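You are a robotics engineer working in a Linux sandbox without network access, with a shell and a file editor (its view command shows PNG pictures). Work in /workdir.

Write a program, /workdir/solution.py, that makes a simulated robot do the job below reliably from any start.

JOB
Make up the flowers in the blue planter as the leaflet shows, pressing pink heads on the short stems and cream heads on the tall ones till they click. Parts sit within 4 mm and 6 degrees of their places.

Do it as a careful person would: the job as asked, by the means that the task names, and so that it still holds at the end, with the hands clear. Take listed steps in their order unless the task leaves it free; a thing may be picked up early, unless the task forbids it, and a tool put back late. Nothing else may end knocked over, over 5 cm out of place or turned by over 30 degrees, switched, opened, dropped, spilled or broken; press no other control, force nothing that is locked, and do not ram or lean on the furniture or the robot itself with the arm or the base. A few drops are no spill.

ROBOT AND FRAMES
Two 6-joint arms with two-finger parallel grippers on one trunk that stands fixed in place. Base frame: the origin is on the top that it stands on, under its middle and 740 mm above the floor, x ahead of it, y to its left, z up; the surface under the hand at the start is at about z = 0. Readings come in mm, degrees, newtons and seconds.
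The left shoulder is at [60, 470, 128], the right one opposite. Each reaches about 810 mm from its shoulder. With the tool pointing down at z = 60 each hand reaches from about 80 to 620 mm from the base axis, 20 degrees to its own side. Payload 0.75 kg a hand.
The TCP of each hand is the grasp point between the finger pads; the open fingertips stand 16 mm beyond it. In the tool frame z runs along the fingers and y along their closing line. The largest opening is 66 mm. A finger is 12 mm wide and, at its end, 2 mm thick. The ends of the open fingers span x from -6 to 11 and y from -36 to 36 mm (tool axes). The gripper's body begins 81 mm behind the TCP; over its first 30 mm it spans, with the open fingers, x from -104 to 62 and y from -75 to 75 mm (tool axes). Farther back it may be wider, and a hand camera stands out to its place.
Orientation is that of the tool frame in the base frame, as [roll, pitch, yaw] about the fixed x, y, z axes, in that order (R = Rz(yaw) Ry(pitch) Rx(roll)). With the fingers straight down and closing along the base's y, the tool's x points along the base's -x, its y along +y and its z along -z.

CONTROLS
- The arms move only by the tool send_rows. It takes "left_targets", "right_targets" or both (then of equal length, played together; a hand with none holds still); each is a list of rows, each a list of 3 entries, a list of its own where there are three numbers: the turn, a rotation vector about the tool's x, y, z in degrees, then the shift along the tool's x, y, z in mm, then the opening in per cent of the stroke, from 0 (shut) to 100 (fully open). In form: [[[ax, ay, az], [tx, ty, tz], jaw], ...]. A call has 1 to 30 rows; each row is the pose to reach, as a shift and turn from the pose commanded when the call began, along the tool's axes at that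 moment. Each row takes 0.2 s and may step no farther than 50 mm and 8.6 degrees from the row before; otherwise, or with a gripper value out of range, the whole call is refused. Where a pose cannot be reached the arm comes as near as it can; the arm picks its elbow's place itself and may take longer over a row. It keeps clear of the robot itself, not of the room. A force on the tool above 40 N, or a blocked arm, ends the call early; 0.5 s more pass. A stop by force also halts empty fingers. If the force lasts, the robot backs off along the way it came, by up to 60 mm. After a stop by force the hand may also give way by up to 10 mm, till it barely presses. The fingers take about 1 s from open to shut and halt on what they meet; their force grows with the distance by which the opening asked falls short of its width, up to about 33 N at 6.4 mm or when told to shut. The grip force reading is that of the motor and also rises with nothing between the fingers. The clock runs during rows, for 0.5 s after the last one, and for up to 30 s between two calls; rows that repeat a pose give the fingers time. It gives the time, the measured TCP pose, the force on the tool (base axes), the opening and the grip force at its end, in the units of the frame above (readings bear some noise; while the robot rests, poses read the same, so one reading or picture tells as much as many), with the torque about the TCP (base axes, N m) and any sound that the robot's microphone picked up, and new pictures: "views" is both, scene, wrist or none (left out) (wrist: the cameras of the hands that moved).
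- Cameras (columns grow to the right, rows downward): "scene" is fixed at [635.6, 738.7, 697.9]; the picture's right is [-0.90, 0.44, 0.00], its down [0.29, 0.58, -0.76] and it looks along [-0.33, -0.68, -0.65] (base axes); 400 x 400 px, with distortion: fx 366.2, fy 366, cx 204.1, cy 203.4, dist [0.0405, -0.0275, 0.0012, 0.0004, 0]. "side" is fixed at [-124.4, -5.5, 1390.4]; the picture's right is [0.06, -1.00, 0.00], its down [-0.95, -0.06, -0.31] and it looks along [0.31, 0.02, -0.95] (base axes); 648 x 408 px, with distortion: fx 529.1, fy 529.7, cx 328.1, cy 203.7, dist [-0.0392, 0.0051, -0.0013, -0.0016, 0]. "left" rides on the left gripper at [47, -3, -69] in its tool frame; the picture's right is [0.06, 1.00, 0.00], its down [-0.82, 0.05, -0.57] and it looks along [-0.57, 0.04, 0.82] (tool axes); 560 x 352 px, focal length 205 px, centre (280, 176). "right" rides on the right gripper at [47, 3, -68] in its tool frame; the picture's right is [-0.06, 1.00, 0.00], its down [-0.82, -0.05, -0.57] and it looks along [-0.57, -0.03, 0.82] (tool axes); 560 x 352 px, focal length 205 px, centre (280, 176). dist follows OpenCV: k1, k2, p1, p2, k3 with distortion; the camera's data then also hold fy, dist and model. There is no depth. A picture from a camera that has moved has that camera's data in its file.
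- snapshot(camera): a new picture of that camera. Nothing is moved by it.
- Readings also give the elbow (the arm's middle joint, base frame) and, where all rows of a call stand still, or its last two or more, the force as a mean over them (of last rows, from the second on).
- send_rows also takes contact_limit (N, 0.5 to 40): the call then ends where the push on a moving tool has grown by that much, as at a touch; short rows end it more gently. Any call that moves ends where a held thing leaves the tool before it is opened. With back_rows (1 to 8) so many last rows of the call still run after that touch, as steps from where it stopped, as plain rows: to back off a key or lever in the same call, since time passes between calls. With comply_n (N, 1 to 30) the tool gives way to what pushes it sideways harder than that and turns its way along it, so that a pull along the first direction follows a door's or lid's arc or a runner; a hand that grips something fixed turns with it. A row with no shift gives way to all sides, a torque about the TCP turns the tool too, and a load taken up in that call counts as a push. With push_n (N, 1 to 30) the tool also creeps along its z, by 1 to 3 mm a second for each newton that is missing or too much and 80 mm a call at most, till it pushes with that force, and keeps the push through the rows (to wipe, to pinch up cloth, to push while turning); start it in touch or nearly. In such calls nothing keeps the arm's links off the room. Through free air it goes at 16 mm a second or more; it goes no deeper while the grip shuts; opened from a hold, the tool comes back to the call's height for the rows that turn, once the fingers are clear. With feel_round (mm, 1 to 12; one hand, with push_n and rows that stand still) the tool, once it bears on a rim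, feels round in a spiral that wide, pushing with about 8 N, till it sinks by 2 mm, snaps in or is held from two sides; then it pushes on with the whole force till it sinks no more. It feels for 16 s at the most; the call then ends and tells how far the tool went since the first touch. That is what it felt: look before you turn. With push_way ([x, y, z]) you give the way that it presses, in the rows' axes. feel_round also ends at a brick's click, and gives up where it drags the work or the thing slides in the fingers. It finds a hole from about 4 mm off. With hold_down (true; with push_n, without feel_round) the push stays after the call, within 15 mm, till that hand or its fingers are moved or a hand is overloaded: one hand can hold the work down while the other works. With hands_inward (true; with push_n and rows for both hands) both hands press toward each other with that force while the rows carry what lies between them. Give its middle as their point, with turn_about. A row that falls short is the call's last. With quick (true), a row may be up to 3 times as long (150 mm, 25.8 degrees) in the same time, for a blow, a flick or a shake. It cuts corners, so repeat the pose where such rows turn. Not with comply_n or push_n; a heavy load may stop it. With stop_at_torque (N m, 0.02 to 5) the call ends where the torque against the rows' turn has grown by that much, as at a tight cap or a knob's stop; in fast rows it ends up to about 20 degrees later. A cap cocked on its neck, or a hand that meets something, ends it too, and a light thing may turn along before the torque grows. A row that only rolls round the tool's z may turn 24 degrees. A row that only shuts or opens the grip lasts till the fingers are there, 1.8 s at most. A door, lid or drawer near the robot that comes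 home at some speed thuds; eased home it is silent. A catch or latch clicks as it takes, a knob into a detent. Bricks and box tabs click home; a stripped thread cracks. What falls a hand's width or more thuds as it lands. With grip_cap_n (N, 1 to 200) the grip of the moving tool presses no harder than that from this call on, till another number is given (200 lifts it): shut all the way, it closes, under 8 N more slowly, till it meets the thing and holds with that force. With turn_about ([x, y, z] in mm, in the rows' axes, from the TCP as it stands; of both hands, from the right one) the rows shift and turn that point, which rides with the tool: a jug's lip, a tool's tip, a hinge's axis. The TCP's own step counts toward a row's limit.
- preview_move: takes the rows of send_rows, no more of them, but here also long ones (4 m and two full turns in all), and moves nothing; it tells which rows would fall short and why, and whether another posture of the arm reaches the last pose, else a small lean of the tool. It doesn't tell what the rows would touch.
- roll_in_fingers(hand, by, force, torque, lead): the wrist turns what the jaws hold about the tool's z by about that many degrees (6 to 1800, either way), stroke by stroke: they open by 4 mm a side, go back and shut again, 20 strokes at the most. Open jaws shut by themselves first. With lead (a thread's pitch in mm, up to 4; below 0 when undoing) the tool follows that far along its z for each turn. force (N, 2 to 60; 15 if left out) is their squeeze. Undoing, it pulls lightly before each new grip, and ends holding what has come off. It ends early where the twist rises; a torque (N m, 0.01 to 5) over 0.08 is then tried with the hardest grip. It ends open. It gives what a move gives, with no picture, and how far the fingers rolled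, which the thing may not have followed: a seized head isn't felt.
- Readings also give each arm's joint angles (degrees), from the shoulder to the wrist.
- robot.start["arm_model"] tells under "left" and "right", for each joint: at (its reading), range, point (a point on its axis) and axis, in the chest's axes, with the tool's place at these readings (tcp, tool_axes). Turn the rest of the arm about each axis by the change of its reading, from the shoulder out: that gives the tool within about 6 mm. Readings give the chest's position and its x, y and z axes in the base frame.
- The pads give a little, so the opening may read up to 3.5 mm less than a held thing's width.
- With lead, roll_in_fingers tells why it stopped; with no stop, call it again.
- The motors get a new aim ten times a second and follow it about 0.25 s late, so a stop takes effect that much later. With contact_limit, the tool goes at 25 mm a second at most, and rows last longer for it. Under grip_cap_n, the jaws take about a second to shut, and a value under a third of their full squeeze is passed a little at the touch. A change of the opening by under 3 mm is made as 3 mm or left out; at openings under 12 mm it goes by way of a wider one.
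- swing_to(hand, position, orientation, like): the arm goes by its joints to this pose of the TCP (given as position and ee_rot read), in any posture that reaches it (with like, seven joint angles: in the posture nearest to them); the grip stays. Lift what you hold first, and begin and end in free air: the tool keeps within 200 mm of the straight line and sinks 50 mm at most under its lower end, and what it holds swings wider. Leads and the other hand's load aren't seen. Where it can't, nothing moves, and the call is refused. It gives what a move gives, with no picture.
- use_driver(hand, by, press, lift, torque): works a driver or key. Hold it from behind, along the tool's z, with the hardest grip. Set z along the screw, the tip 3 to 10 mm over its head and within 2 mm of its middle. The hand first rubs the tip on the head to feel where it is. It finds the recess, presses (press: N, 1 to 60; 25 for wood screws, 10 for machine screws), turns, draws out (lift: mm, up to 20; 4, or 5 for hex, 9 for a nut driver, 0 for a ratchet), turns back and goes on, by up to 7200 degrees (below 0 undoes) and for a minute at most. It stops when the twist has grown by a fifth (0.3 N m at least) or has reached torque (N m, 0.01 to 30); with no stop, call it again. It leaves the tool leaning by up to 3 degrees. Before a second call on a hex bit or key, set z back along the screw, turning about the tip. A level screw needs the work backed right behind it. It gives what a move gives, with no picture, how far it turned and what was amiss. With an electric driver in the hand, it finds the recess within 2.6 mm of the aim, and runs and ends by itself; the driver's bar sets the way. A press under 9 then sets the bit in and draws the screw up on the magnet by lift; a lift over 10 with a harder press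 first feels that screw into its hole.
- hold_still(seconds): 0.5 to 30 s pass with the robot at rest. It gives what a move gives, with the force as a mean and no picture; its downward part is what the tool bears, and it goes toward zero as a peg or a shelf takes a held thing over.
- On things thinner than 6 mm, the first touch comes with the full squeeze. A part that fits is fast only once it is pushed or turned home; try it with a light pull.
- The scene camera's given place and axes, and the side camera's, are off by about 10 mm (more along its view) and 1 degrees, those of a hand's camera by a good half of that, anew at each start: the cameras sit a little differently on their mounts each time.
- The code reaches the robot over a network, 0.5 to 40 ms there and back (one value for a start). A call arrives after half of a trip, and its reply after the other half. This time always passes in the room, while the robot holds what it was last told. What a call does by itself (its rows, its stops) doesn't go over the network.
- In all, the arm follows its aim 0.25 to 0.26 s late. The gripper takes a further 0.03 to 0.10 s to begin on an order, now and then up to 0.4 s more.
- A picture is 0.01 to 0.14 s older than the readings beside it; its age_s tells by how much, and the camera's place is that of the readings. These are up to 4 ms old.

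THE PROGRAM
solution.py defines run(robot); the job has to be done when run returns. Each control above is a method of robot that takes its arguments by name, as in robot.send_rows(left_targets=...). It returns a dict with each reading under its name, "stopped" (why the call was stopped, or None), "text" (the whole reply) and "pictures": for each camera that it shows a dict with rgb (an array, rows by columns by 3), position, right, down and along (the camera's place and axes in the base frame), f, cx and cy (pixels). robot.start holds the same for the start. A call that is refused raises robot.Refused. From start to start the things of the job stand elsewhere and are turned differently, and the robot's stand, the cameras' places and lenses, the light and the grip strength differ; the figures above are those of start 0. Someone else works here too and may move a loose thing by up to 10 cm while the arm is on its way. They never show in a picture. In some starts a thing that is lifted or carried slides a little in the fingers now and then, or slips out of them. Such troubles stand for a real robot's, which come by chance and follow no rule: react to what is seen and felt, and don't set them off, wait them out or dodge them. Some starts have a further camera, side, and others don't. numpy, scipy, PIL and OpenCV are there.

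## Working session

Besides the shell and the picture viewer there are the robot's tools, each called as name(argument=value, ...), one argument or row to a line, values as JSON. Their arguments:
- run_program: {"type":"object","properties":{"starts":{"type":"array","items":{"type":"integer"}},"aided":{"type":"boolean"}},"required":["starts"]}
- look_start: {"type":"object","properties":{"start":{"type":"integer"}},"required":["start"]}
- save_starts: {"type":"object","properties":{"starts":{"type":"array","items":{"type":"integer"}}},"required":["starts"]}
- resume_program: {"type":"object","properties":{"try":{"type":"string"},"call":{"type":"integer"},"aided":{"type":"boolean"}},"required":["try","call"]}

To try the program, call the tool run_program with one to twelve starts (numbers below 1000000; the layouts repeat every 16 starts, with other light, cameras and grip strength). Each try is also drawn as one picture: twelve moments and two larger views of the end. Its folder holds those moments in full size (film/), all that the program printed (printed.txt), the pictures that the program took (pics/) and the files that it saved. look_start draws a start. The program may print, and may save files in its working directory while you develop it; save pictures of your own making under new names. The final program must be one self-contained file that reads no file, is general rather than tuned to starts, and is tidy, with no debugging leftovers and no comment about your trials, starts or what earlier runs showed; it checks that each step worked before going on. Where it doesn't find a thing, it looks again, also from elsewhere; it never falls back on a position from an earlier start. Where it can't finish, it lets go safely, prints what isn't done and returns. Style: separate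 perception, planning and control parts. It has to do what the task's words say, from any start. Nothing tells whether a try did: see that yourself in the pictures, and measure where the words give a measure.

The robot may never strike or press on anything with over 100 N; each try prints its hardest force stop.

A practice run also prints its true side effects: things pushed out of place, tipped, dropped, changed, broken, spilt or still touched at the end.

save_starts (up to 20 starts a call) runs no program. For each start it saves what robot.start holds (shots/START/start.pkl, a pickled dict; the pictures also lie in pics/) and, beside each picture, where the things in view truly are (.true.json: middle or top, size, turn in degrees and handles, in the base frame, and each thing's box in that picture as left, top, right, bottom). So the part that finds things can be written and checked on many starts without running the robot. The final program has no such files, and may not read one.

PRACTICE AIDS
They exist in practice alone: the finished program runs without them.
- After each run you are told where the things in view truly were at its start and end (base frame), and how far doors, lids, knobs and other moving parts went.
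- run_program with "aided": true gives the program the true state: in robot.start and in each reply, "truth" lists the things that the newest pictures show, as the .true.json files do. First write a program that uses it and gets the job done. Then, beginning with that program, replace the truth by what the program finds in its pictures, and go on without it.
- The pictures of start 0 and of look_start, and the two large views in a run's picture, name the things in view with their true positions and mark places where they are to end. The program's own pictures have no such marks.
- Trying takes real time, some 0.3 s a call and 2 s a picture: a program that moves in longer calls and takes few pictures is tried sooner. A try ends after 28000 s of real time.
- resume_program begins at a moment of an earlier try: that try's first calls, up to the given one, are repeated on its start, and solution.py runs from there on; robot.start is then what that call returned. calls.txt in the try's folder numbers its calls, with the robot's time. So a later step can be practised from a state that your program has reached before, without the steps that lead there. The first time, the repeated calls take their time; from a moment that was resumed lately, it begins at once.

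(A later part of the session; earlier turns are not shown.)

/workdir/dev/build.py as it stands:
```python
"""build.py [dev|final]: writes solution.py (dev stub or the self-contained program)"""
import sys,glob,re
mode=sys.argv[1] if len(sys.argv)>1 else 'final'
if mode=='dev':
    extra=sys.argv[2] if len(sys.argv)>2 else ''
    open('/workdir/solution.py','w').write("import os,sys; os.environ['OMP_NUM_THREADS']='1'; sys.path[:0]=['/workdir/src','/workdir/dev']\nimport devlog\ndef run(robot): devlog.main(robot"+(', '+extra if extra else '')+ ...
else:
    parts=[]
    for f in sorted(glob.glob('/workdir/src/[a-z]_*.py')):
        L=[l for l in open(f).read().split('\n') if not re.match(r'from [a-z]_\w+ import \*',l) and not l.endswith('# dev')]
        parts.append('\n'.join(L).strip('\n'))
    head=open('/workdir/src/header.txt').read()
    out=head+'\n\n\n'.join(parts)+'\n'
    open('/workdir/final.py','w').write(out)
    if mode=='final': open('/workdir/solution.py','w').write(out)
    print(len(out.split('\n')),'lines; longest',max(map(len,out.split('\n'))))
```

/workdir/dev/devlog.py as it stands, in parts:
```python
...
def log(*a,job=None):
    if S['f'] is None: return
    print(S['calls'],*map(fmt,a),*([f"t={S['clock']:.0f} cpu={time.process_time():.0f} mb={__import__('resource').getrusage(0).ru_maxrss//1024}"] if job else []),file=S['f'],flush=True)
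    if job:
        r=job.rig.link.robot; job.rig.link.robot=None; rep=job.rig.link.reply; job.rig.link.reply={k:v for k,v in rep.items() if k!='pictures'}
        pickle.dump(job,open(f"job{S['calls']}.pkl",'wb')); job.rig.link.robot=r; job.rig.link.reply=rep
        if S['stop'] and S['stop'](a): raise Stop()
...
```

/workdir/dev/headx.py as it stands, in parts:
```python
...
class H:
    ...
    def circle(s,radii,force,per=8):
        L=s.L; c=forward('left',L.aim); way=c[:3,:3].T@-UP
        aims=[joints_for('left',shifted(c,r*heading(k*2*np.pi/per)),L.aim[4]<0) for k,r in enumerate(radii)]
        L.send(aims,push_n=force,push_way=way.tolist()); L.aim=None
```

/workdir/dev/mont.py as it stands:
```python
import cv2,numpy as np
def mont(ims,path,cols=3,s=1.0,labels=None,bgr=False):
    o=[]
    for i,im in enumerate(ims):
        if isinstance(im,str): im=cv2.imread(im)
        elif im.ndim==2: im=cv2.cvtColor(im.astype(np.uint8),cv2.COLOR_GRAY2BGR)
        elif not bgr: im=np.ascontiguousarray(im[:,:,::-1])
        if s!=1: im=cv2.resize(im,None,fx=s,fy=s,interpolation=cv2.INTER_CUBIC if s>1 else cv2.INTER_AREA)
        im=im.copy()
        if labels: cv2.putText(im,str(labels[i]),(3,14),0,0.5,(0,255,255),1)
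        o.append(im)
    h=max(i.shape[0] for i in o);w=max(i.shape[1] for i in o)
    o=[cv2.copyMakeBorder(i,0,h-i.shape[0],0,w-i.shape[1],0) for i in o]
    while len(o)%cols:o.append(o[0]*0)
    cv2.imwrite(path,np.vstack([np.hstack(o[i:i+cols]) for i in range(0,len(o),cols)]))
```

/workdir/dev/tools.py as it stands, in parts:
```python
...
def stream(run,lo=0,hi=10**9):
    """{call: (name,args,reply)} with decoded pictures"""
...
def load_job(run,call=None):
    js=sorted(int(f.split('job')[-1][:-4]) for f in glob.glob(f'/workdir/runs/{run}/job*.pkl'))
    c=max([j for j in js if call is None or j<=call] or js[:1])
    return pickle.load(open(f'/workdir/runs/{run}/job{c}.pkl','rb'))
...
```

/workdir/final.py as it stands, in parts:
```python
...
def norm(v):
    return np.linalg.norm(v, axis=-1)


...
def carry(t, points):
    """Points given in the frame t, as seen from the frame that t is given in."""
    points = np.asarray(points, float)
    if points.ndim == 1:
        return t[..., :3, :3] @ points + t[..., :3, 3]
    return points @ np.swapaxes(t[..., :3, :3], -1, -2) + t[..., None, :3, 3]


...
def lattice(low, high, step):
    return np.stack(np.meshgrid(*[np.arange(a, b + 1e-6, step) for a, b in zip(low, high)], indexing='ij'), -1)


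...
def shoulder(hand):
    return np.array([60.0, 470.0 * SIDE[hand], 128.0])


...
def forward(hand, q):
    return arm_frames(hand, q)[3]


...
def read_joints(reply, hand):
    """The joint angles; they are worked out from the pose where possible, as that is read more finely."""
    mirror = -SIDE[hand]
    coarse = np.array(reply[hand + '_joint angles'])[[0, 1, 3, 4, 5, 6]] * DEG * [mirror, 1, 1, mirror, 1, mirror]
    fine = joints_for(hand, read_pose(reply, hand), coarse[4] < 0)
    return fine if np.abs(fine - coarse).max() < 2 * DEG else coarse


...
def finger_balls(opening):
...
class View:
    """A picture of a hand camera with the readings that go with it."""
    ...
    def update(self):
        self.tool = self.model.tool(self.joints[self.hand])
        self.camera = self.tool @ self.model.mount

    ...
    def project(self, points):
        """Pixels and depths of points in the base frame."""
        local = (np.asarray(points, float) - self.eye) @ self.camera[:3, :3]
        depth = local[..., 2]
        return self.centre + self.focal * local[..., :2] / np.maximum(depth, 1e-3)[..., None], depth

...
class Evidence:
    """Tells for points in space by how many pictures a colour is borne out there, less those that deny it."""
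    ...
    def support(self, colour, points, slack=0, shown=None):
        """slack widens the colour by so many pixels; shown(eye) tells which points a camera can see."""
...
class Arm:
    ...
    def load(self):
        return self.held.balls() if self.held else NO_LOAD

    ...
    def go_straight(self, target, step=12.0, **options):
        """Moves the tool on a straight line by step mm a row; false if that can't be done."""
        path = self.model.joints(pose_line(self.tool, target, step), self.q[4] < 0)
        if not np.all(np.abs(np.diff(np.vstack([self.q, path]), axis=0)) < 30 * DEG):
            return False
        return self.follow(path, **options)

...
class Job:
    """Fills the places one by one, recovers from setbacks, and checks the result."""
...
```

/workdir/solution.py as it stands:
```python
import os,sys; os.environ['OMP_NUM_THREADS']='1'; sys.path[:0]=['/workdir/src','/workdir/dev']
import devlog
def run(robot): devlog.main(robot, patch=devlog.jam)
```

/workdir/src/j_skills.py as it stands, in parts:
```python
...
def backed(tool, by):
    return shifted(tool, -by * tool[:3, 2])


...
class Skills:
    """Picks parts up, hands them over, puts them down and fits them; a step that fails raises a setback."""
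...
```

```bash
cd /workdir/dev && cat > t62.py <<'EOF'
from tools import *
import collections
for f in sorted(glob.glob('/workdir/runs/0[34]*/log.pkl')):
    run=f.split('/')[-2]; g=open(f,'rb'); near=[]
    while True:
        try: n,name,k,d=pickle.load(g)
        except Exception: break
        for h in SIDE:
            if h+'_targets' in k and h+'_position' in d and norm(np.array(d[h+'_position'])-shoulder(h))<260:
                q=read_joints(d,h); B=np.vstack([finger_balls(d[h+'_width']),PALM]); P=carry(forward(h,q),B[:,:3])
                gap=norm(P-shoulder(h))-B[:,3]-13; j=gap.argmin()
                ref=any("robot's body" in str(a)+str(b) for a,b in d.items() if a not in('text','truth','pictures'))
                if gap[j]<114 or ref: near.append((round(gap[j]),n,int(j),int(P[j,2]),'REF' if ref else ''))
    if near: print(run,sorted(near)[:3],[x for x in near if x[-1]],flush=True)
EOF
timeout 550 python t62.py | cut -c1-220
```

```text
030_start17 [(103, 1043, 72, 165, ''), (104, 1041, 72, 166, ''), (106, 612, 72, 165, '')] []
030_start19 [(101, 952, 62, 118, ''), (101, 955, 62, 112, ''), (102, 954, 62, 115, '')] []
030_start20 [(103, 1119, 56, 168, ''), (103, 1121, 56, 167, ''), (104, 1122, 56, 135, '')] []
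030_start22 [(103, 478, 73, 131, ''), (103, 479, 73, 130, ''), (104, 474, 73, 153, '')] []
030_start23 [(104, 412, 72, 167, ''), (105, 410, 72, 167, ''), (108, 413, 72, 129, '')] []
030_start28 [(109, 1177, 73, 190, ''), (109, 1179, 73, 190, ''), (109, 1242, 48, 92, '')] []
031_start19 [(102, 871, 62, 112, ''), (102, 872, 62, 108, ''), (102, 873, 62, 108, '')] []
031_start20 [(109, 837, 69, 119, ''), (109, 838, 69, 118, ''), (110, 833, 49, 95, '')] []
031_start21 [(94, 985, 72, 126, ''), (95, 984, 72, 128, ''), (97, 983, 72, 131, '')] [(103, 971, 48, 100, 'REF')]
031_start30 [(106, 981, 69, 152, ''), (109, 823, 72, 167, ''), (109, 975, 72, 150, '')] []
031_start31 [(101, 298, 73, 181, ''), (101, 300, 73, 180, ''), (109, 990, 69, 115, '')] []
032_start17 [(105, 816, 72, 166, ''), (105, 818, 72, 166, ''), (106, 819, 72, 130, '')] []
032_start24 [(101, 833, 73, 134, ''), (102, 835, 73, 131, ''), (104, 831, 73, 154, '')] []
032_start26 [(108, 787, 73, 155, ''), (112, 495, 73, 185, ''), (113, 441, 49, 119, '')] []
032_start27 [(104, 133, 69, 117, ''), (104, 134, 69, 117, ''), (105, 132, 69, 119, '')] []
032_start28 [(108, 921, 73, 195, ''), (108, 923, 73, 194, ''), (108, 980, 48, 96, '')] []
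034_start32 [(102, 1096, 69, 130, ''), (102, 1098, 69, 128, ''), (102, 1099, 69, 128, 'REF')] [(102, 1099, 69, 128, 'REF')]
034_start34 [(102, 1068, 62, 125, ''), (102, 1069, 62, 122, ''), (102, 1070, 62, 122, '')] []
034_start40 [(102, 1373, 48, 129, ''), (106, 1447, 73, 148, ''), (107, 1449, 73, 130, '')] []
034_start43 [(103, 503, 69, 124, ''), (103, 504, 69, 121, ''), (103, 506, 69, 117, '')] []
035_start32 [(106, 658, 72, 128, ''), (107, 657, 72, 167, ''), (108, 655, 72, 167, '')] []
035_start39 [(105, 636, 72, 168, ''), (106, 634, 72, 169, ''), (108, 637, 72, 132, '')] []
035_start40 [(95, 539, 63, 139, ''), (95, 541, 63, 116, ''), (96, 543, 63, 113, '')] [(104, 1073, 63, 107, 'REF')]
035_start45 [(108, 370, 69, 153, '')] []
035_start61 [(112, 461, 69, 168, ''), (113, 893, 69, 148, '')] []
039_start5009 [(106, 1044, 72, 165, ''), (107, 488, 72, 167, ''), (107, 489, 72, 130, '')] []
039_start5014 [(103, 585, 73, 156, ''), (105, 587, 73, 133, ''), (105, 589, 73, 132, '')] []
039_start5019 [(103, 434, 69, 127, ''), (103, 437, 69, 122, ''), (103, 438, 69, 120, '')] []
039_start5020 [(108, 982, 49, 144, ''), (109, 976, 49, 97, ''), (109, 978, 49, 94, '')] []
039_start5023 [(111, 1587, 69, 140, ''), (111, 1588, 69, 115, ''), (112, 1585, 69, 141, '')] []
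039_start70005 [(96, 1249, 72, 129, ''), (96, 1250, 72, 128, ''), (97, 1248, 72, 132, '')] [(109, 607, 44, 90, 'REF'), (108, 733, 44, 89, 'REF')]
040_start5009 [(104, 452, 72, 166, ''), (105, 450, 72, 167, ''), (107, 453, 72, 131, '')] []
040_start5020 [(108, 1840, 49, 88, ''), (108, 1842, 49, 144, ''), (109, 1834, 49, 117, '')] []
040_start5023 [(106, 1775, 69, 116, ''), (111, 1772, 69, 144, ''), (111, 1774, 69, 143, '')] []
040_start70005 [(91, 894, 72, 126, ''), (91, 896, 72, 123, ''), (91, 897, 72, 120, '')] [(108, 572, 44, 91, 'REF'), (96, 708, 45, 123, 'REF'), (99, 885, 49, 108, 'REF')]
```

```bash
cd /workdir/dev && cat >> devlog.py <<'EOF'
def clumsy(job):
    """last-resort put-downs and missed handovers on purpose"""
    import j_skills,k_job
    from j_skills import Skills,backed
    ways,close,over=k_job.Job.ways_on,Skills.close_on,Skills.hand_over; todo={'sprig':2,'short stem':1,'pink head':1,'cream head':2}; now=dict(miss=0,n=0)
    def ways_on(self,arm,place):
        k=arm.held.kind
        if k in todo:
            todo[k]-=1
            if todo[k]==0: arm.tries_left=-2; log('SETBACK (injected) lay down',k)
        return ways(self,arm,place)
    def hand_over(self,give,take):
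        now['n']+=1; now['miss']=now['n'] in (1,4)
        try: return over(self,give,take)
        finally: now['miss']=0
    def close_on(arm,thing,grasp,where=None):
        if now['miss']:
            log('SETBACK (injected) missed handover'); grasp=backed(grasp,45); arm.go_straight(backed(grasp,5),8)
        return close(arm,thing,grasp,where)
    k_job.Job.ways_on,Skills.hand_over,Skills.close_on=ways_on,hand_over,staticmethod(close_on)
EOF
cd /workdir && python dev/build.py check && python dev/build.py dev "patch=devlog.clumsy"
```

```text
2864 lines; longest 120
```

run_program(
  starts=[5020,5023,5011,5021,5012,5022],
  aided=true,
)

```text
start 5020: the program ran to its end; ended at 1947 s after 1267 calls; force stops 0; side effects: none; picture: runs/041_start5020/film.png
truly, at the start (base frame, mm): blue stoneware planter middle [185.0, -30.0, 22.0], turned -90.0 degrees; drilled oak block middle [335.0, -30.0, 25.0], turned -90.0 degrees; leaf sprig middle [418.0, 125.0, 30.0], turned -91.0 degrees; leaf sprig middle [512.0, -324.0, 26.0], turned -16.0 degrees; leaf sprig middle [223.0, -25.0, 48.0], turned 53.0 degrees; leaf sprig middle [-2.0, -194.0, 26.0], turned 101.0 degrees; short flower stem middle [308.0, -243.0, 73.0], turned -95.0 degrees; short flower stem middle [303.0, -309.0, 73.0], turned -95.0 degrees; short flower stem middle [297.0, -375.0, 73.0], turned -95.0 degrees; tall flower stem middle [368.0, -218.0, 97.0], turned -95.0 degrees; tall flower stem middle [363.0, -284.0, 97.0], turned -95.0 degrees; tall flower stem middle [357.0, -349.0, 97.0], turned -95.0 degrees; tall flower stem middle [351.0, -414.0, 97.0], turned -95.0 degrees; pink flower head middle [92.0, 24.0, 20.0], turned 161.0 degrees; pink flower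 head middle [418.0, -40.0, 20.0], turned 0.0 degrees; pink flower head middle [69.0, 192.0, 20.0], turned 18.0 degrees
truly, at the end (base frame, mm): blue stoneware planter middle [185.0, -30.0, 22.0], turned -90.0 degrees; drilled oak block middle [185.0, -29.0, 33.0], turned -90.0 degrees; leaf sprig middle [169.0, -134.0, 69.0], turned 176.0 degrees; leaf sprig middle [169.0, 6.0, 69.0], turned 119.0 degrees; leaf sprig middle [170.0, -64.0, 69.0], turned -158.0 degrees; leaf sprig middle [169.0, 76.0, 69.0], turned 161.0 degrees; short flower stem middle [170.0, -29.0, 75.0], turned -78.0 degrees; short flower stem middle [170.0, 41.0, 75.0], turned -51.0 degrees; short flower stem middle [169.0, -99.0, 75.0], turned -93.0 degrees; tall flower stem middle [200.0, -136.0, 99.0], turned -68.0 degrees; tall flower stem middle [202.0, -65.0, 99.0], turned -62.0 degrees; tall flower stem middle [202.0, 5.0, 99.0], turned -36.0 degrees; tall flower stem middle [202.0, 75.0, 99.0], turned -27.0 degrees; pink flower head middle [170.0, -30.0, 153.0], turned -78.0 degrees; pink flower head middle [169.0, -99.0, 153.0], turned 16.0 degrees; pink flower head middle [170.0, 41.0, 153.0], turned 34.0 degrees
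sprig: the sprig has slipped in the fingers
sprig: the sprig has slipped in the fingers
short stem: the short stem lies otherwise than it seemed
short stem: the short stem is not where it was
cream head: the cream head missed its stem
cream head: the fingers did not shut on the cream head
The arrangement is made up.

start 5023: the program ran to its end; ended at 2428 s after 1371 calls; force stops 0; side effects: none; picture: runs/041_start5023/film.png
truly, at the start (base frame, mm): blue stoneware planter middle [195.0, -115.0, 22.0], turned 105.0 degrees; drilled oak block middle [353.0, 70.0, 25.0], turned 87.0 degrees; leaf sprig middle [303.0, -259.0, 25.0], turned 6.0 degrees; leaf sprig middle [537.0, -94.0, 26.0], turned -131.0 degrees; leaf sprig middle [602.0, -305.0, 26.0], turned 11.0 degrees; leaf sprig middle [529.0, -172.0, 25.0], turned 180.0 degrees; short flower stem middle [405.0, -154.0, 73.0], turned -90.0 degrees; short flower stem middle [405.0, -220.0, 73.0], turned -90.0 degrees; short flower stem middle [405.0, -286.0, 73.0], turned -90.0 degrees; tall flower stem middle [463.0, -124.0, 97.0], turned -90.0 degrees; tall flower stem middle [463.0, -190.0, 97.0], turned -90.0 degrees; tall flower stem middle [463.0, -256.0, 97.0], turned -90.0 degrees; tall flower stem middle [463.0, -321.0, 97.0], turned -90.0 degrees; pink flower head middle [223.0, 161.0, 20.0], turned 7.0 degrees; pink flower head middle [453.0, 58.0, 20.0], turned 85.0 degrees; pink flower head middle [190.0, 519.0, 20.0], turned -35.0 degrees
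truly, at the end (base frame, mm): blue stoneware planter middle [194.0, -116.0, 22.0], turned 105.0 degrees; drilled oak block middle [193.0, -115.0, 33.0], turned 105.0 degrees; leaf sprig middle [200.0, -77.0, 69.0], turned -92.0 degrees; leaf sprig middle [181.0, -10.0, 69.0], turned -8.0 degrees; leaf sprig middle [236.0, -213.0, 69.0], turned 134.0 degrees; leaf sprig middle [218.0, -145.0, 69.0], turned 89.0 degrees; short flower stem middle [209.0, -111.0, 75.0], turned -68.0 degrees; short flower stem middle [228.0, -179.0, 75.0], turned -84.0 degrees; short flower stem middle [190.0, -44.0, 75.0], turned -60.0 degrees; tall flower stem middle [150.0, -19.0, 99.0], turned -60.0 degrees; tall flower stem middle [168.0, -86.0, 99.0], turned -51.0 degrees; tall flower stem middle [187.0, -152.0, 99.0], turned -38.0 degrees; tall flower stem middle [206.0, -221.0, 99.0], turned -44.0 degrees; pink flower head middle [190.0, -44.0, 153.0], turned -175.0 degrees; pink flower head middle [228.0, -179.0, 153.0], turned 84.0 degrees; pink flower head middle [209.0, -111.0, 153.0], turned 100.0 degrees
sprig: the sprig is not where it was
sprig: the sprig is not where it was
sprig: the sprig is not where it was
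sprig: the sprig is not where it was
sprig: the sprig is not where it was
sprig: the sprig is not where it was
sprig: the fingers did not shut on the sprig
sprig: the sprig is not where it was
short stem: the short stem is not where it was
short stem: the fingers did not shut on the short stem
short stem: the short stem lies otherwise than it seemed
pink head: the pink head missed its stem
pink head: the pink head has slipped in the fingers
The arrangement is made up.

start 5011: the program ran to its end; ended at 2213 s after 1365 calls; force stops 0; side effects: none; picture: runs/041_start5011/film.png
truly, at the start (base frame, mm): blue stoneware planter middle [231.0, 8.0, 22.0], turned -109.0 degrees; drilled oak block middle [466.0, 39.0, 25.0], turned 94.0 degrees; leaf sprig middle [280.0, -4.0, 34.0], turned 12.0 degrees; leaf sprig middle [164.0, -257.0, 26.0], turned -6.0 degrees; leaf sprig middle [573.0, -271.0, 26.0], turned 136.0 degrees; leaf sprig middle [317.0, -316.0, 33.0], turned -27.0 degrees; short flower stem middle [405.0, -204.0, 73.0], turned -90.0 degrees; short flower stem middle [405.0, -270.0, 73.0], turned -90.0 degrees; short flower stem middle [405.0, -336.0, 73.0], turned -90.0 degrees; tall flower stem middle [463.0, -174.0, 97.0], turned -90.0 degrees; tall flower stem middle [463.0, -240.0, 97.0], turned -90.0 degrees; tall flower stem middle [463.0, -306.0, 97.0], turned -90.0 degrees; tall flower stem middle [463.0, -371.0, 97.0], turned -90.0 degrees; pink flower head middle [438.0, 340.0, 30.0], turned -115.0 degrees; pink flower head middle [188.0, 243.0, 20.0], turned 20.0 degrees; pink flower head middle [614.0, 286.0, 20.0], turned -155.0 degrees
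truly, at the end (base frame, mm): blue stoneware planter middle [229.0, -1.0, 22.0], turned -109.0 degrees; drilled oak block middle [228.0, 0.0, 33.0], turned 71.0 degrees; leaf sprig middle [254.0, 29.0, 69.0], turned -34.0 degrees; leaf sprig middle [208.0, -104.0, 69.0], turned -123.0 degrees; leaf sprig middle [278.0, 94.0, 69.0], turned 19.0 degrees; leaf sprig middle [231.0, -38.0, 69.0], turned -4.0 degrees; short flower stem middle [243.0, -4.0, 75.0], turned -59.0 degrees; short flower stem middle [220.0, -72.0, 75.0], turned -84.0 degrees; short flower stem middle [267.0, 61.0, 75.0], turned 73.0 degrees; tall flower stem middle [248.0, 106.0, 99.0], turned -55.0 degrees; tall flower stem middle [224.0, 40.0, 99.0], turned -65.0 degrees; tall flower stem middle [201.0, -26.0, 99.0], turned -35.0 degrees; tall flower stem middle [178.0, -92.0, 99.0], turned -35.0 degrees; pink flower head middle [242.0, -2.0, 153.0], turned -176.0 degrees; pink flower head middle [220.0, -72.0, 153.0], turned -36.0 degrees; pink flower head middle [267.0, 61.0, 153.0], turned -129.0 degrees
sprig: the sprig is not where it was
sprig: the sprig has slipped in the fingers
sprig: the sprig has slipped in the fingers
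sprig: the fingers did not shut on the sprig
sprig: the sprig is not where it was
short stem: the short stem is not where it was
short stem: the short stem lies otherwise than it seemed
The arrangement is made up.

start 5021: the program ran to its end; ended at 6488 s after 2862 calls; force stops 2, the hardest at 42 N; side effects: none; picture: runs/041_start5021/film.png
truly, at the start (base frame, mm): blue stoneware planter middle [151.0, 160.0, 22.0], turned 171.0 degrees; drilled oak block middle [401.0, 86.0, 25.0], turned -96.0 degrees; leaf sprig middle [89.0, -117.0, 26.0], turned 17.0 degrees; leaf sprig middle [590.0, -293.0, 26.0], turned -56.0 degrees; leaf sprig middle [356.0, -99.0, 34.0], turned 117.0 degrees; leaf sprig middle [216.0, -83.0, 26.0], turned -157.0 degrees; short flower stem middle [405.0, -154.0, 73.0], turned -90.0 degrees; short flower stem middle [405.0, -220.0, 73.0], turned -90.0 degrees; short flower stem middle [405.0, -286.0, 73.0], turned -90.0 degrees; tall flower stem middle [463.0, -123.0, 97.0], turned -90.0 degrees; tall flower stem middle [463.0, -189.0, 97.0], turned -90.0 degrees; tall flower stem middle [463.0, -255.0, 97.0], turned -90.0 degrees; tall flower stem middle [463.0, -321.0, 97.0], turned -90.0 degrees; pink flower head middle [294.0, 389.0, 30.0], turned -126.0 degrees; pink flower head middle [305.0, 453.0, 30.0], turned -97.0 degrees; pink flower head middle [369.0, 330.0, 30.0], turned -110.0 degrees
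truly, at the end (base frame, mm): blue stoneware planter middle [153.0, 165.0, 22.0], turned 170.0 degrees; drilled oak block middle [154.0, 165.0, 33.0], turned -10.0 degrees; leaf sprig middle [48.0, 166.0, 69.0], turned -85.0 degrees; leaf sprig middle [117.0, 154.0, 69.0], turned -52.0 degrees; leaf sprig middle [255.0, 130.0, 69.0], turned -25.0 degrees; leaf sprig middle [186.0, 142.0, 69.0], turned -128.0 degrees; short flower stem middle [152.0, 148.0, 75.0], turned -34.0 degrees; short flower stem middle [82.0, 160.0, 75.0], turned 35.0 degrees; short flower stem middle [199.0, -149.0, 4.0], turned 82.0 degrees; tall flower stem middle [220.0, 136.0, 99.0], turned 35.0 degrees; tall flower stem middle [191.0, 174.0, 99.0], turned -85.0 degrees; tall flower stem middle [122.0, 186.0, 99.0], turned -8.0 degrees; tall flower stem middle [53.0, 198.0, 99.0], turned 22.0 degrees; pink flower head middle [82.0, 160.0, 154.0], turned 166.0 degrees; pink flower head middle [325.0, 1.0, 20.0], turned -132.0 degrees; pink flower head middle [152.0, 148.0, 153.0], turned 148.0 degrees
sprig: the sprig is not where it was
sprig: the sprig is not where it was
sprig: the fingers did not shut on the sprig
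sprig: the sprig is not where it was
short stem: the short stem is not where it was
short stem: the short stem did not go into its hole
short stem: the short stem did not go into its hole
pink head: the pink head missed its stem
pink head: the short stem is not where it was
pink head: the short stem is not where it was
pink head: the short stem is not where it was
pink head: the short stem is not where it was
pink head: the short stem is not where it was
pink head: the short stem is not where it was
pink head: the short stem is not where it was
pink head: the short stem is not where it was
pink head: the short stem is not where it was
pink head: the short stem is not where it was
pink head: the short stem is not where it was
pink head: the short stem is not where it was
pink head: the short stem is not where it was
pink head: the short stem is not where it was
pink head: the short stem is not where it was
pink head: the short stem is not where it was
pink head: the short stem is not where it was
pink head: the short stem is not where it was
pink head: the short stem is not where it was
pink head: the short stem is not where it was
tall stem: no loose tall stem is in sight
tall stem: no loose tall stem is in sight
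pink head: the short stem is not where it was
pink head: the short stem is not where it was
pink head: the short stem is not where it was
pink head: the short stem is not where it was
pink head: the short stem is not where it was
pink head: the short stem is not where it was
pink head: the short stem is not where it was
pink head: the short stem is not where it was
pink head: the short stem is not where it was
pink head: the short stem is not where it was
pink head: the short stem is not where it was
pink head: the short stem is not where it was
pink head: the short stem is not where it was
pink head: the short stem is not where it was
pink head: the short stem is not where it was
pink head: the short stem is not where it was
pink head: the short stem is not where it was
pink head: the short stem is not where it was
pink head: the short stem is not where it was
pink head: the short stem is not where it was
tall stem: no loose tall stem is in sight
tall stem: no loose tall stem is in sight
Not done: pink head at hole 6 (not fitted), tall stem at hole 11 (not fitted), cream head at hole 11 (not fitted)

start 5012: the program ran to its end; ended at 2423 s after 1432 calls; force stops 1, the hardest at 42 N; side effects: none; picture: runs/041_start5012/film.png
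truly, at the start (base frame, mm): blue stoneware planter middle [285.0, 270.0, 22.0], turned -90.0 degrees; drilled oak block middle [506.0, 255.0, 25.0], turned -99.0 degrees; leaf sprig middle [385.0, 179.0, 26.0], turned 56.0 degrees; leaf sprig middle [558.0, -7.0, 26.0], turned -91.0 degrees; leaf sprig middle [567.0, -106.0, 26.0], turned -25.0 degrees; leaf sprig middle [168.0, -145.0, 26.0], turned -164.0 degrees; short flower stem middle [405.0, 46.0, 73.0], turned -90.0 degrees; short flower stem middle [405.0, -20.0, 73.0], turned -90.0 degrees; short flower stem middle [405.0, -86.0, 73.0], turned -90.0 degrees; tall flower stem middle [463.0, 76.0, 97.0], turned -90.0 degrees; tall flower stem middle [463.0, 10.0, 97.0], turned -90.0 degrees; tall flower stem middle [463.0, -56.0, 97.0], turned -90.0 degrees; tall flower stem middle [463.0, -121.0, 97.0], turned -90.0 degrees; pink flower head middle [474.0, 531.0, 30.0], turned -10.0 degrees; pink flower head middle [405.0, 511.0, 30.0], turned -59.0 degrees; pink flower head middle [539.0, 604.0, 20.0], turned 24.0 degrees
truly, at the end (base frame, mm): blue stoneware planter middle [285.0, 275.0, 22.0], turned -91.0 degrees; drilled oak block middle [284.0, 275.0, 33.0], turned -90.0 degrees; leaf sprig middle [269.0, 310.0, 69.0], turned -146.0 degrees; leaf sprig middle [267.0, 170.0, 69.0], turned 14.0 degrees; leaf sprig middle [268.0, 240.0, 69.0], turned 174.0 degrees; leaf sprig middle [269.0, 380.0, 69.0], turned 57.0 degrees; short flower stem middle [268.0, 205.0, 75.0], turned -165.0 degrees; short flower stem middle [269.0, 345.0, 75.0], turned -73.0 degrees; short flower stem middle [268.0, 275.0, 75.0], turned -75.0 degrees; tall flower stem middle [300.0, 381.0, 99.0], turned -69.0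 degrees; tall flower stem middle [300.0, 311.0, 99.0], turned -82.0 degrees; tall flower stem middle [300.0, 239.0, 99.0], turned -100.0 degrees; tall flower stem middle [300.0, 169.0, 99.0], turned -7.0 degrees; pink flower head middle [269.0, 345.0, 153.0], turned -29.0 degrees; pink flower head middle [268.0, 275.0, 153.0], turned 74.0 degrees; pink flower head middle [268.0, 205.0, 153.0], turned -81.0 degrees
sprig: the sprig is not where it was
sprig: the fingers did not shut on the sprig
sprig: the sprig is not where it was
short stem: the short stem is not where it was
short stem: the fingers did not shut on the short stem
short stem: the short stem lies otherwise than it seemed
short stem: the fingers did not shut on the short stem
pink head: the pink head missed its stem
pink head: the pink head missed its stem
pink head: the pink head has slipped in the fingers
pink head: the pink head missed its stem
cream head: the cream head missed its stem
The arrangement is made up.

start 5022: the program ran to its end; ended at 2523 s after 1474 calls; force stops 1, the hardest at 40 N; side effects: none; picture: runs/041_start5022/film.png
truly, at the start (base frame, mm): blue stoneware planter middle [235.0, 120.0, 22.0], turned -90.0 degrees; drilled oak block middle [429.0, 100.0, 25.0], turned -83.0 degrees; leaf sprig middle [537.0, -187.0, 26.0], turned 167.0 degrees; leaf sprig middle [124.0, -215.0, 26.0], turned -152.0 degrees; leaf sprig middle [286.0, -257.0, 41.0], turned -60.0 degrees; leaf sprig middle [108.0, -16.0, 26.0], turned -12.0 degrees; short flower stem middle [352.0, -129.0, 73.0], turned -90.0 degrees; short flower stem middle [352.0, -195.0, 73.0], turned -90.0 degrees; short flower stem middle [352.0, -261.0, 73.0], turned -90.0 degrees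; tall flower stem middle [409.0, -98.0, 97.0], turned -90.0 degrees; tall flower stem middle [410.0, -164.0, 97.0], turned -90.0 degrees; tall flower stem middle [410.0, -230.0, 97.0], turned -90.0 degrees; tall flower stem middle [410.0, -295.0, 97.0], turned -90.0 degrees; pink flower head middle [401.0, 516.0, 20.0], turned 11.0 degrees; pink flower head middle [513.0, 405.0, 20.0], turned -142.0 degrees; pink flower head middle [331.0, 204.0, 20.0], turned -165.0 degrees
truly, at the end (base frame, mm): blue stoneware planter middle [235.0, 120.0, 22.0], turned -90.0 degrees; drilled oak block middle [234.0, 121.0, 33.0], turned -90.0 degrees; leaf sprig middle [218.0, 85.0, 69.0], turned 105.0 degrees; leaf sprig middle [218.0, 155.0, 69.0], turned 15.0 degrees; leaf sprig middle [218.0, 15.0, 69.0], turned 134.0 degrees; leaf sprig middle [218.0, 225.0, 69.0], turned -167.0 degrees; short flower stem middle [218.0, 50.0, 75.0], turned -176.0 degrees; short flower stem middle [218.0, 120.0, 75.0], turned -46.0 degrees; short flower stem middle [218.0, 191.0, 75.0], turned -45.0 degrees; tall flower stem middle [250.0, 225.0, 99.0], turned -98.0 degrees; tall flower stem middle [249.0, 87.0, 99.0], turned -75.0 degrees; tall flower stem middle [250.0, 156.0, 99.0], turned -117.0 degrees; tall flower stem middle [251.0, 16.0, 99.0], turned 120.0 degrees; pink flower head middle [218.0, 50.0, 154.0], turned -78.0 degrees; pink flower head middle [218.0, 120.0, 153.0], turned -155.0 degrees; pink flower head middle [219.0, 190.0, 153.0], turned -105.0 degrees
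sprig: the fingers did not shut on the sprig
sprig: the fingers did not shut on the sprig
short stem: the short stem is not where it was
short stem: the short stem has slipped in the fingers
tall stem: the tall stem has slipped in the fingers
tall stem: the tall stem has slipped in the fingers
tall stem: the tall stem has slipped in the fingers
tall stem: the tall stem has slipped in the fingers
tall stem: the tall stem has slipped in the fingers
tall stem: the fingers did not shut on the tall stem
tall stem: the tall stem is not in the fingers
cream head: the cream head is not where it was
cream head: the cream head has slipped in the fingers
The arrangement is made up.
```

```bash
cd /workdir/runs && grep -E "SETBACK|CRASH|STEP|PICK|HOLD|INSPECT|comes along|found|closed|confirm|ends|stopped|heard" 041_start5021/out.txt | awk '$1>380 && $1<900' | cut -c1-250 | head -80
```

```text
385 found [[short stem [ 403. -152.   68.] [0.01 0.   1.  ]] [sprig [356. -16.  26.] [ 0.97 -0.2  -0.12]] [short stem [ 459. -122.   85.] [ 0.03 -0.03  1.  ]] [cream head [499.  48.  20.] [0. 0. 1.]]]
385 PICK sprig [356. -16.  26.] right 1.1 2.7  
387 confirm sprig 0.97 128 [-0.2  1.3  0.8] [ 0.1  -0.04 -0.  ]
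390 confirm sprig 1 159 [-1.  -0.3  0. ] [ 0.04  0.85 -0.  ]
392 confirm sprig 1 90 [-0.99  0.05  0.01] [-0.01  0.63 -0.  ]
396 closed 3.8 32.5 [49.  -0.   6.5] [-1.    0.   -0.07]
397 HOLD sprig right 1.6  
425 STEP short stem 1 t=833 cpu=88 mb=446
425 PICK short stem [ 403. -285.   70.] right 0.1 1  
428 confirm short stem 1 66 [-0.13  0.13  0.32] [ 0.03  0.16 -0.  ]
431 confirm short stem 1 71 [-0.43  0.16  0.68] [0.78 0.66 0.  ]
433 confirm short stem 1 71 [-0.6  0.2  1.1] [0.55 0.96 0.  ]
437 closed 5.4 32.9 [-80.5   0.   76.9] [ 0.75 -0.   -0.66]
438 SETBACK (injected) lay down short stem
438 HOLD short stem right 0.1  relay
451 PICK short stem [ 200. -150.   46.] right 0 1  
453 ends nan nan
453 confirm short stem 0 130 [0. 0. 0.] [0. 0. 0.]
453 SETBACK the short stem is not where it was
471 found [[short stem [ 403. -152.   68.] [0.01 0.   1.  ]] [short stem [ 196. -148.    3.] [-0.99  0.13  0.  ]]]
471 PICK short stem [ 403. -218.   71.] right 0.1 1.1  
474 confirm short stem 1 64 [0.12 0.23 0.25] [-0.47 -0.88 -0.  ]
477 confirm short stem 1 74 [-0.25 -0.06  0.48] [-0.05 -0.31 -0.  ]
479 confirm short stem 1 71 [ 0.6 -0.6  1.2] [-0.47 -0.91  0.  ]
483 closed 5.6 32.8 [-80.4   0.   76.6] [ 0.76 -0.   -0.65]
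484 HOLD short stem right 1  
513 STEP short stem 3 t=1014 cpu=103 mb=446
513 PICK short stem [ 403. -152.   68.] right 0.1 1.1  
517 confirm short stem 1 68 [-0.72  0.39  0.8 ] [ 0.06  0.12 -0.  ]
520 confirm short stem 1 69 [ 0.16 -0.11  0.72] [0.11 0.52 0.  ]
522 confirm short stem 1 71 [-0.2 -0.2  1.2] [ 0.1  1.2 -0. ]
527 closed 5.6 33.1 [-81.5  -0.   75.4] [ 0.75  0.   -0.66]
528 HOLD short stem right 0.9  
557 STEP short stem 5 t=1084 cpu=108 mb=446
557 PICK short stem [ 459. -122.   85.] right 0.3 1.3  
560 confirm short stem 0.81 71 [0.6 1.2 1.6] [-1.  1. -0.]
563 confirm short stem 0.76 80 [0.2 0.8 2.1] [-0.17  0.04 -0.  ]
565 confirm short stem 0.64 70 [ 0.1 -0.3  2.3] [ 1.6 -1.2  0. ]
569 closed 4.9 33.3 [-79.   0.  77.] [ 0.74 -0.   -0.67]
570 HOLD short stem right 1  
621 SETBACK the short stem did not go into its hole
621 HOLD short stem right 1  
672    ! send_rows {'stopped': 'stopped in row 3 (right hand): it sank and bears again, or is held from two sides; the commanded pose is now the measured one', 'the right tool went since the first touch': [-6.3, 2.6, -6.8]}
674 SETBACK the short stem did not go into its hole
674 HOLD short stem right 1.3  
710 STEP pink head 1 t=1328 cpu=118 mb=446
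710 PICK pink head [299. 453.  30.] left 0 0.1  
714 confirm pink head 0.96 114 [-0.75  0.34 -0.11] [ 0.48 -0.32  0.  ]
717 confirm pink head 0.96 144 [ 0.23  0.2  -0.06] [ 0.97 -0.22  0.  ]
719 confirm pink head 0.98 172 [ 0.01  0.   -0.11] [ 0.99 -0.39  0.  ]
723 closed 41.4 32.8 [ 9.9 -0.1 29.4] [-0.26  0.   -0.97]
724 SETBACK (injected) lay down pink head
724 HOLD pink head left 0.5  relay
736 PICK pink head [288. 390.  30.] left 0.1 0.2  
738 confirm pink head 0.97 115 [-0.75  0.87 -0.55] [ 0.91 -0.77  0.  ]
741 confirm pink head 0.98 145 [-0.1  -0.25  0.34] [ 1.5 -0.  -0. ]
743 confirm pink head 0.99 171 [-0.32  0.32  0.28] [ 0.86  0.02 -0.  ]
747 closed 41 33.1 [ 9.8 -0.  28.6] [-0.26  0.   -0.97]
748 HOLD pink head left 0.1  
782 comes along? 0.01 24 -0.3 gap 16.63
783 SETBACK the pink head missed its stem
783 HOLD pink head left 0.1  
818    ! send_rows {'stopped': 'stopped in row 2 (left hand): the force on the tool passed its limit at 40 N (the readings are from after the stop); the commanded pose is now the measured one'}
829 comes along? 0.85 14 None gap 11.74
852    ! send_rows {'heard': 'snap'}
856 STEP pink head 3 t=1501 cpu=125 mb=446
856 PICK pink head [363. 331.  30.] left 0.2 0.3  
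860 confirm pink head 0.96 118 [0.13 0.1  0.37] [ 0.28 -0.12 -0.  ]
863 confirm pink head 0.96 156 [-0.37  0.03  0.89] [-1.4 -0.2 -0. ]
865 confirm pink head 0.97 185 [0.39 0.03 0.51] [-0.07 -0.58 -0.  ]
869 closed 40.7 32.7 [-3.5 -0.1 28.9] [ 0.26  0.   -0.96]
870 HOLD pink head left 0.1  
```

```bash
cd /workdir/dev && cat tools.py; grep -n -B14 "^385 found" ../runs/041_start5021/out.txt | cut -c1-140; grep -n "RACK" ../src/b_parts.py; grep -n "class View" -A32 ../src/c_calib.py ../src/a_geom.py | cut -c1-150 | head -50
```

```text
import sys,pickle,time,json,glob; sys.path.insert(0,'/workdir/src'); sys.path.insert(0,'/workdir/dev')
import importlib,os
for _m in sorted(os.listdir('/workdir/src')):
    if _m.endswith('.py'): exec(f'from {_m[:-3]} import *')
from mont import mont
np.set_printoptions(linewidth=200,suppress=True,precision=2)
def old_views(run,E=None,tag=''):
    L=pickle.load(open(f'/workdir/runs/{run}/log.pkl','rb')); E=E or {h:ArmModel(h,L[0]) for h in SIDE}; V=[]
    for l in L[1:]:
        for h,p in l.get('pictures',{}).items():
            if h in SIDE and l['tag'].startswith(tag):
                v=View(E,h,l); v.l=l; v.tag=l['tag']; V.append(v)
    return E,V
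def open_mask0(v):
    dark=(cv2.blur(v.rgb.max(2),(3,3))<70).astype(np.uint8); dark[:120]=0
    dark=cv2.morphologyEx(dark,cv2.MORPH_OPEN,np.ones((5,5),np.uint8))
    return cv2.dilate(dark,np.ones((3,3),np.uint8))==0
def ortho(v,origin,ex,ey,w,h,res=0.25):
    """picture resampled on a plane: origin at the centre, ex right, ey up"""
    a=(np.arange(int(w/res))+.5)*res-w/2;b=h/2-(np.arange(int(h/res))+.5)*res
    P=np.array(origin,float)+a[None,:,None]*np.array(ex,float)+b[:,None,None]*np.array(ey,float)
    uv,d=v.project(P); uv[d<1]=-9
    return cv2.remap(v.rgb,uv[...,0].astype(np.float32),uv[...,1].astype(np.float32),cv2.INTER_CUBIC)
def grid(im,w,h,res,step=10,x0=0,y0=0):
    im=im.copy();o=im.copy()
    for x in np.arange(np.ceil((x0-w/2)/step)*step,x0+w/2,step):
        c=int(round((x-x0+w/2)/res-.5));cv2.line(o,(c,0),(c,im.shape[0]),(255,255,255),1);cv2.putText(im,'%d'%x,(c+1,im.shape[0]-3),0,.35,(255,255,0),1)
    for y in np.arange(np.ceil((y0-h/2)/step)*step,y0+h/2,step):
        c=int(round((h/2-(y-y0))/res-.5));cv2.line(o,(0,c),(im.shape[1],c),(255,255,255),1);cv2.putText(im,'%d'%y,(1,c-2),0,.35,(255,255,0),1)
    return cv2.addWeighted(im,.7,o,.3,0)
def survey_run(s): return f'01{5 if s<8 else 6}_start{s}'
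def all_truth(L):
    T={}
    for l in L:
        t=l.get('truth') or []
        for a in (t['things'] if isinstance(t,dict) else t): T[(a['name'],tuple(a['centre']))]=a
    return list(T.values())
def true_axis(a): return np.sin(a['tilt']*DEG)*heading((a['yaw']-90)*DEG)+np.cos(a['tilt']*DEG)*UP
def load_survey(s):
    E,P=pickle.load(open(f'/workdir/runs/{survey_run(s)}/cal.pkl','rb'))
    L=pickle.load(open(f'/workdir/runs/{survey_run(s)}/log.pkl','rb'))
    V=old_views(survey_run(s),E,'survey')[1]
    for h in SIDE: E[h].table_colour=measure_table_colour([v for v in V if v.hand==h])
    return E,V,all_truth(L[:20]),P
def level_warp(v,im,z,res=2,x0=-120,x1=860,y0=-720,y1=720):
    xs=np.arange(x1,x0,-res);ys=np.arange(y1,y0,-res)
    P=np.stack(np.broadcast_arrays(xs[:,None],ys[None],z),-1); uv,d=v.project(P); uv[d<1]=-9
    return cv2.remap(im,uv[...,0].astype(np.float32),uv[...,1].astype(np.float32),cv2.INTER_LINEAR,borderValue=[np.nan]*4)

def overlay(v,frame,shape,zoom=5,pad=10,size=None,edges=True):
    o=list(outline(v,frame,shape)); 
    c=v.project(carry(frame,np.vstack([p.corners for p in shape])))[0]
    lo=np.clip(c.min(0)-pad,0,[550,342]).astype(int); hi=np.clip(c.max(0)+pad,lo+8,[560,352]).astype(int)
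    if size: zoom=size/max(hi-lo)
    im=np.clip(v.rgb[lo[1]:hi[1],lo[0]:hi[0]]*(170/v.model.table_colour),0,255).astype(np.uint8)
    im=cv2.resize(im,None,fx=zoom,fy=zoom,interpolation=cv2.INTER_CUBIC)
    for piece,P,px,n in o:
        m,w=find_edges(v,piece.colour,px,n,1.5)
        for p,nn,mm,ww in zip(px,n,m,w):
            cv2.circle(im,tuple(((p-lo+.5)*zoom).astype(int)),1,(255,255,0) if ww>.5 else (255,0,0),-1)
    return im
def true_frame(a,O=np.zeros(3)):
    c=np.array(a['centre'])+O; n=a['name']
    if 'planter' in n or 'block' in n: return pose(c-UP*a['size'][2]/2,axis_turn(2,a['yaw']*DEG))
    ax=true_axis(a); return upright_frame(c-ax*a['size'][2]/2,ax)
def kind_of(a):
    n=a['name']
    for k,w in (('planter','planter'),('block','block'),('sprig','sprig'),('short stem','short'),('tall stem','tall'),('pink head','pink'),('cream head','cream')):
        if w in n: return k

def stream(run,lo=0,hi=10**9):
    """{call: (name,args,reply)} with decoded pictures"""
    out={}
    with open(f'/workdir/runs/{run}/log.pkl','rb') as f:
        while True:
            try: c,n,k,d=pickle.load(f)
            except EOFError: break
            if c>hi: break
            if c>=lo:
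                d['pictures']={h:dict(p,rgb=cv2.imdecode(p['rgb'],1)) for h,p in d['pictures'].items()}
                out[c]=(n,k,d)
    return out
def load_job(run,call=None):
    js=sorted(int(f.split('job')[-1][:-4]) for f in glob.glob(f'/workdir/runs/{run}/job*.pkl'))
    c=max([j for j in js if call is None or j<=call] or js[:1])
    return pickle.load(open(f'/workdir/runs/{run}/job{c}.pkl','rb'))
def set_reply(job,S,call):
    rep=dict(job.rig.link.reply)
    for c in sorted(S):
        if c<=call: rep.update(S[c][2])
    job.rig.link.reply=rep
def truths(d,word=''):
    t=d.get('truth') or []
    return [a for a in (t['things'] if isinstance(t,dict) else t) if word in a['name']]
339-374 viewpoint left [-60. -35. 261.]
340-375 move left [[-91 11 104 59 62 79]]
341-376    off [ 0.06 -0.08  0.09 -0.24 -0.19  0.15]
342-376 viewpoint left [-167.   45.  206.]
343-377 move left [[15 -30 100 0 90 0]]
344-379    off [-0.39  0.15  0.13  0.26  0.13 -0.18]
345-380 move right [[34 13 85 39 69 147]]
346-381    off [ 0.03 -0.41  0.22 -0.43 -0.03 -0.08]
347-381 viewpoint right [  66. -118.  235.]
348-382 move right [[33 -9 141 101 36 55]]
349-383    off [-0.05  0.17 -0.06  0.13 -0.23 -0.1 ]
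350-383 viewpoint right [ -52. -200.  173.]
351-384 move right [[-15 -30 100 0 90 0]]
352-385    off [ 0.32  0.2   0.03 -0.08  0.17  0.21]
353:385 found [[short stem [ 403. -152.   68.] [0.01 0.   1.  ]] [sprig [356. -16.  26.] [ 0.97 -0.2  -0.12]] [short stem [ 459. -122.   85.
16:RACK_SIZE = np.array([244.0, 166.0, 31.0])
17:RACK_HOLES = {'short stem': np.array([[x, 0.0, 0] for x in (-66, 0, 66)]),
78:    **{kind: [((0, 0, LENGTH[kind] / 2), (0, 0, LENGTH[kind] / 2 - 3.5), 3.5)] for kind in RACK_HOLES},
../src/c_calib.py:7:class View:
../src/c_calib.py-8-    """A picture of a hand camera with the readings that go with it."""
../src/c_calib.py-9-
../src/c_calib.py-10-    def __init__(self, models, hand, reply):
../src/c_calib.py-11-        picture = reply['pictures'][hand]
../src/c_calib.py-12-        self.models, self.model, self.hand = models, models[hand], hand
../src/c_calib.py-13-        self.openings = {name: reply[name + '_width'] for name in SIDE}
../src/c_calib.py-14-        self.joints = {name: read_joints(reply, name) for name in SIDE}
../src/c_calib.py-15-        self.rgb = np.ascontiguousarray(picture['rgb'])
../src/c_calib.py-16-        self.focal = float(picture['f'])
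../src/c_calib.py-17-        self.centre = np.array([picture['cx'], picture['cy']], float) - 0.5
../src/c_calib.py-18-        self.height, self.width = self.rgb.shape[:2]
../src/c_calib.py-19-        self.cache = {}
../src/c_calib.py-20-        self.update()
../src/c_calib.py-21-
../src/c_calib.py-22-    def update(self):
../src/c_calib.py-23-        self.tool = self.model.tool(self.joints[self.hand])
../src/c_calib.py-24-        self.camera = self.tool @ self.model.mount
../src/c_calib.py-25-
../src/c_calib.py-26-    @property
../src/c_calib.py-27-    def eye(self):
../src/c_calib.py-28-        return self.camera[:3, 3]
../src/c_calib.py-29-
../src/c_calib.py-30-    def project(self, points):
../src/c_calib.py-31-        """Pixels and depths of points in the base frame."""
../src/c_calib.py-32-        local = (np.asarray(points, float) - self.eye) @ self.camera[:3, :3]
../src/c_calib.py-33-        depth = local[..., 2]
../src/c_calib.py-34-        return self.centre + self.focal * local[..., :2] / np.maximum(depth, 1e-3)[..., None], depth
../src/c_calib.py-35-
../src/c_calib.py-36-    def local_rays(self, pixels):
../src/c_calib.py-37-        flat = (np.asarray(pixels, float) - self.centre) / self.focal
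../src/c_calib.py-38-        return np.concatenate([flat, np.ones_like(flat[..., :1])], -1)
../src/c_calib.py-39-
```

```bash
cd /workdir/dev && cat > t63.py <<'EOF'
import re,glob
n=0
for f in sorted(glob.glob('/workdir/runs/0[34]*/out.txt')):
    for l in open(f):
        if ' found [' in l:
            for k,m,a in re.findall(r'\[(short stem|tall stem) \[([^\]]*)\] \[([^\]]*)\]',l):
                m=list(map(float,m.split())); a=list(map(float,a.split()))
                if abs(a[2])>.9:
                    n+=1
                    if abs(m[2]-(73 if 'short' in k else 96.5))>6: print(f.split('/')[-2],l.split()[0],k,m,a)
print(n)
EOF
python t63.py
cat > t64.py <<'EOF'
from tools import *
run,call=sys.argv[1],int(sys.argv[2]); job=load_job(run,call); S=stream(run,call-22,call); rep={}; V=[]
for c in sorted(S):
    rep.update(S[c][2])
    if S[c][0]=='snapshot' and c>call-int(sys.argv[3]): V.append(View(job.rig.link.models,S[c][1]['camera'],rep))
ev=Evidence(V); p=np.array([float(sys.argv[4]),float(sys.argv[5]),0])
print(len(V)); z=np.arange(30,215,10.)
across=lattice([-4,-4,0],[4,4,0],2.).reshape(-1,3)
print(z); print(ev.support('stalk',p+z[:,None,None]*UP+across).max(1))
ims=[]
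for v in V:
    im=v.rgb.copy()
    for h in (40,140,187): cv2.circle(im,v.project(p+h*UP)[0].astype(int),5,(255,0,0),1)
    ims.append(im)
mont(ims,'/workdir/v/a.png',3,.8)
EOF
python t64.py 041_start5021 385 18 460 -122
```

```text
030_start28 521 tall stem [360.0, -411.0, 89.0] [0.16, 0.16, 0.97]
039_start5014 260 short stem [356.0, -170.0, 84.0] [-0.01, -0.03, 1.0]
039_start5023 223 short stem [464.0, -188.0, 81.0] [0.0, -0.08, 1.0]
039_start5023 1681 short stem [168.0, -75.0, 132.0] [-0.09, -0.25, -0.96]
039_start5023 1817 short stem [182.0, -35.0, 124.0] [-0.32, 0.03, 0.95]
041_start5021 385 short stem [459.0, -122.0, 85.0] [0.03, -0.03, 1.0]
205
6
[ 30.  40.  50.  60.  70.  80.  90. 100. 110. 120. 130. 140. 150. 160. 170. 180. 190. 200. 210.]
[3.25 3.24 3.9  3.25 2.6  1.95 1.95 1.95 1.95 1.95 1.95 1.95 1.3  0.65 0.65 0.65 0.   0.   0.  ]
```

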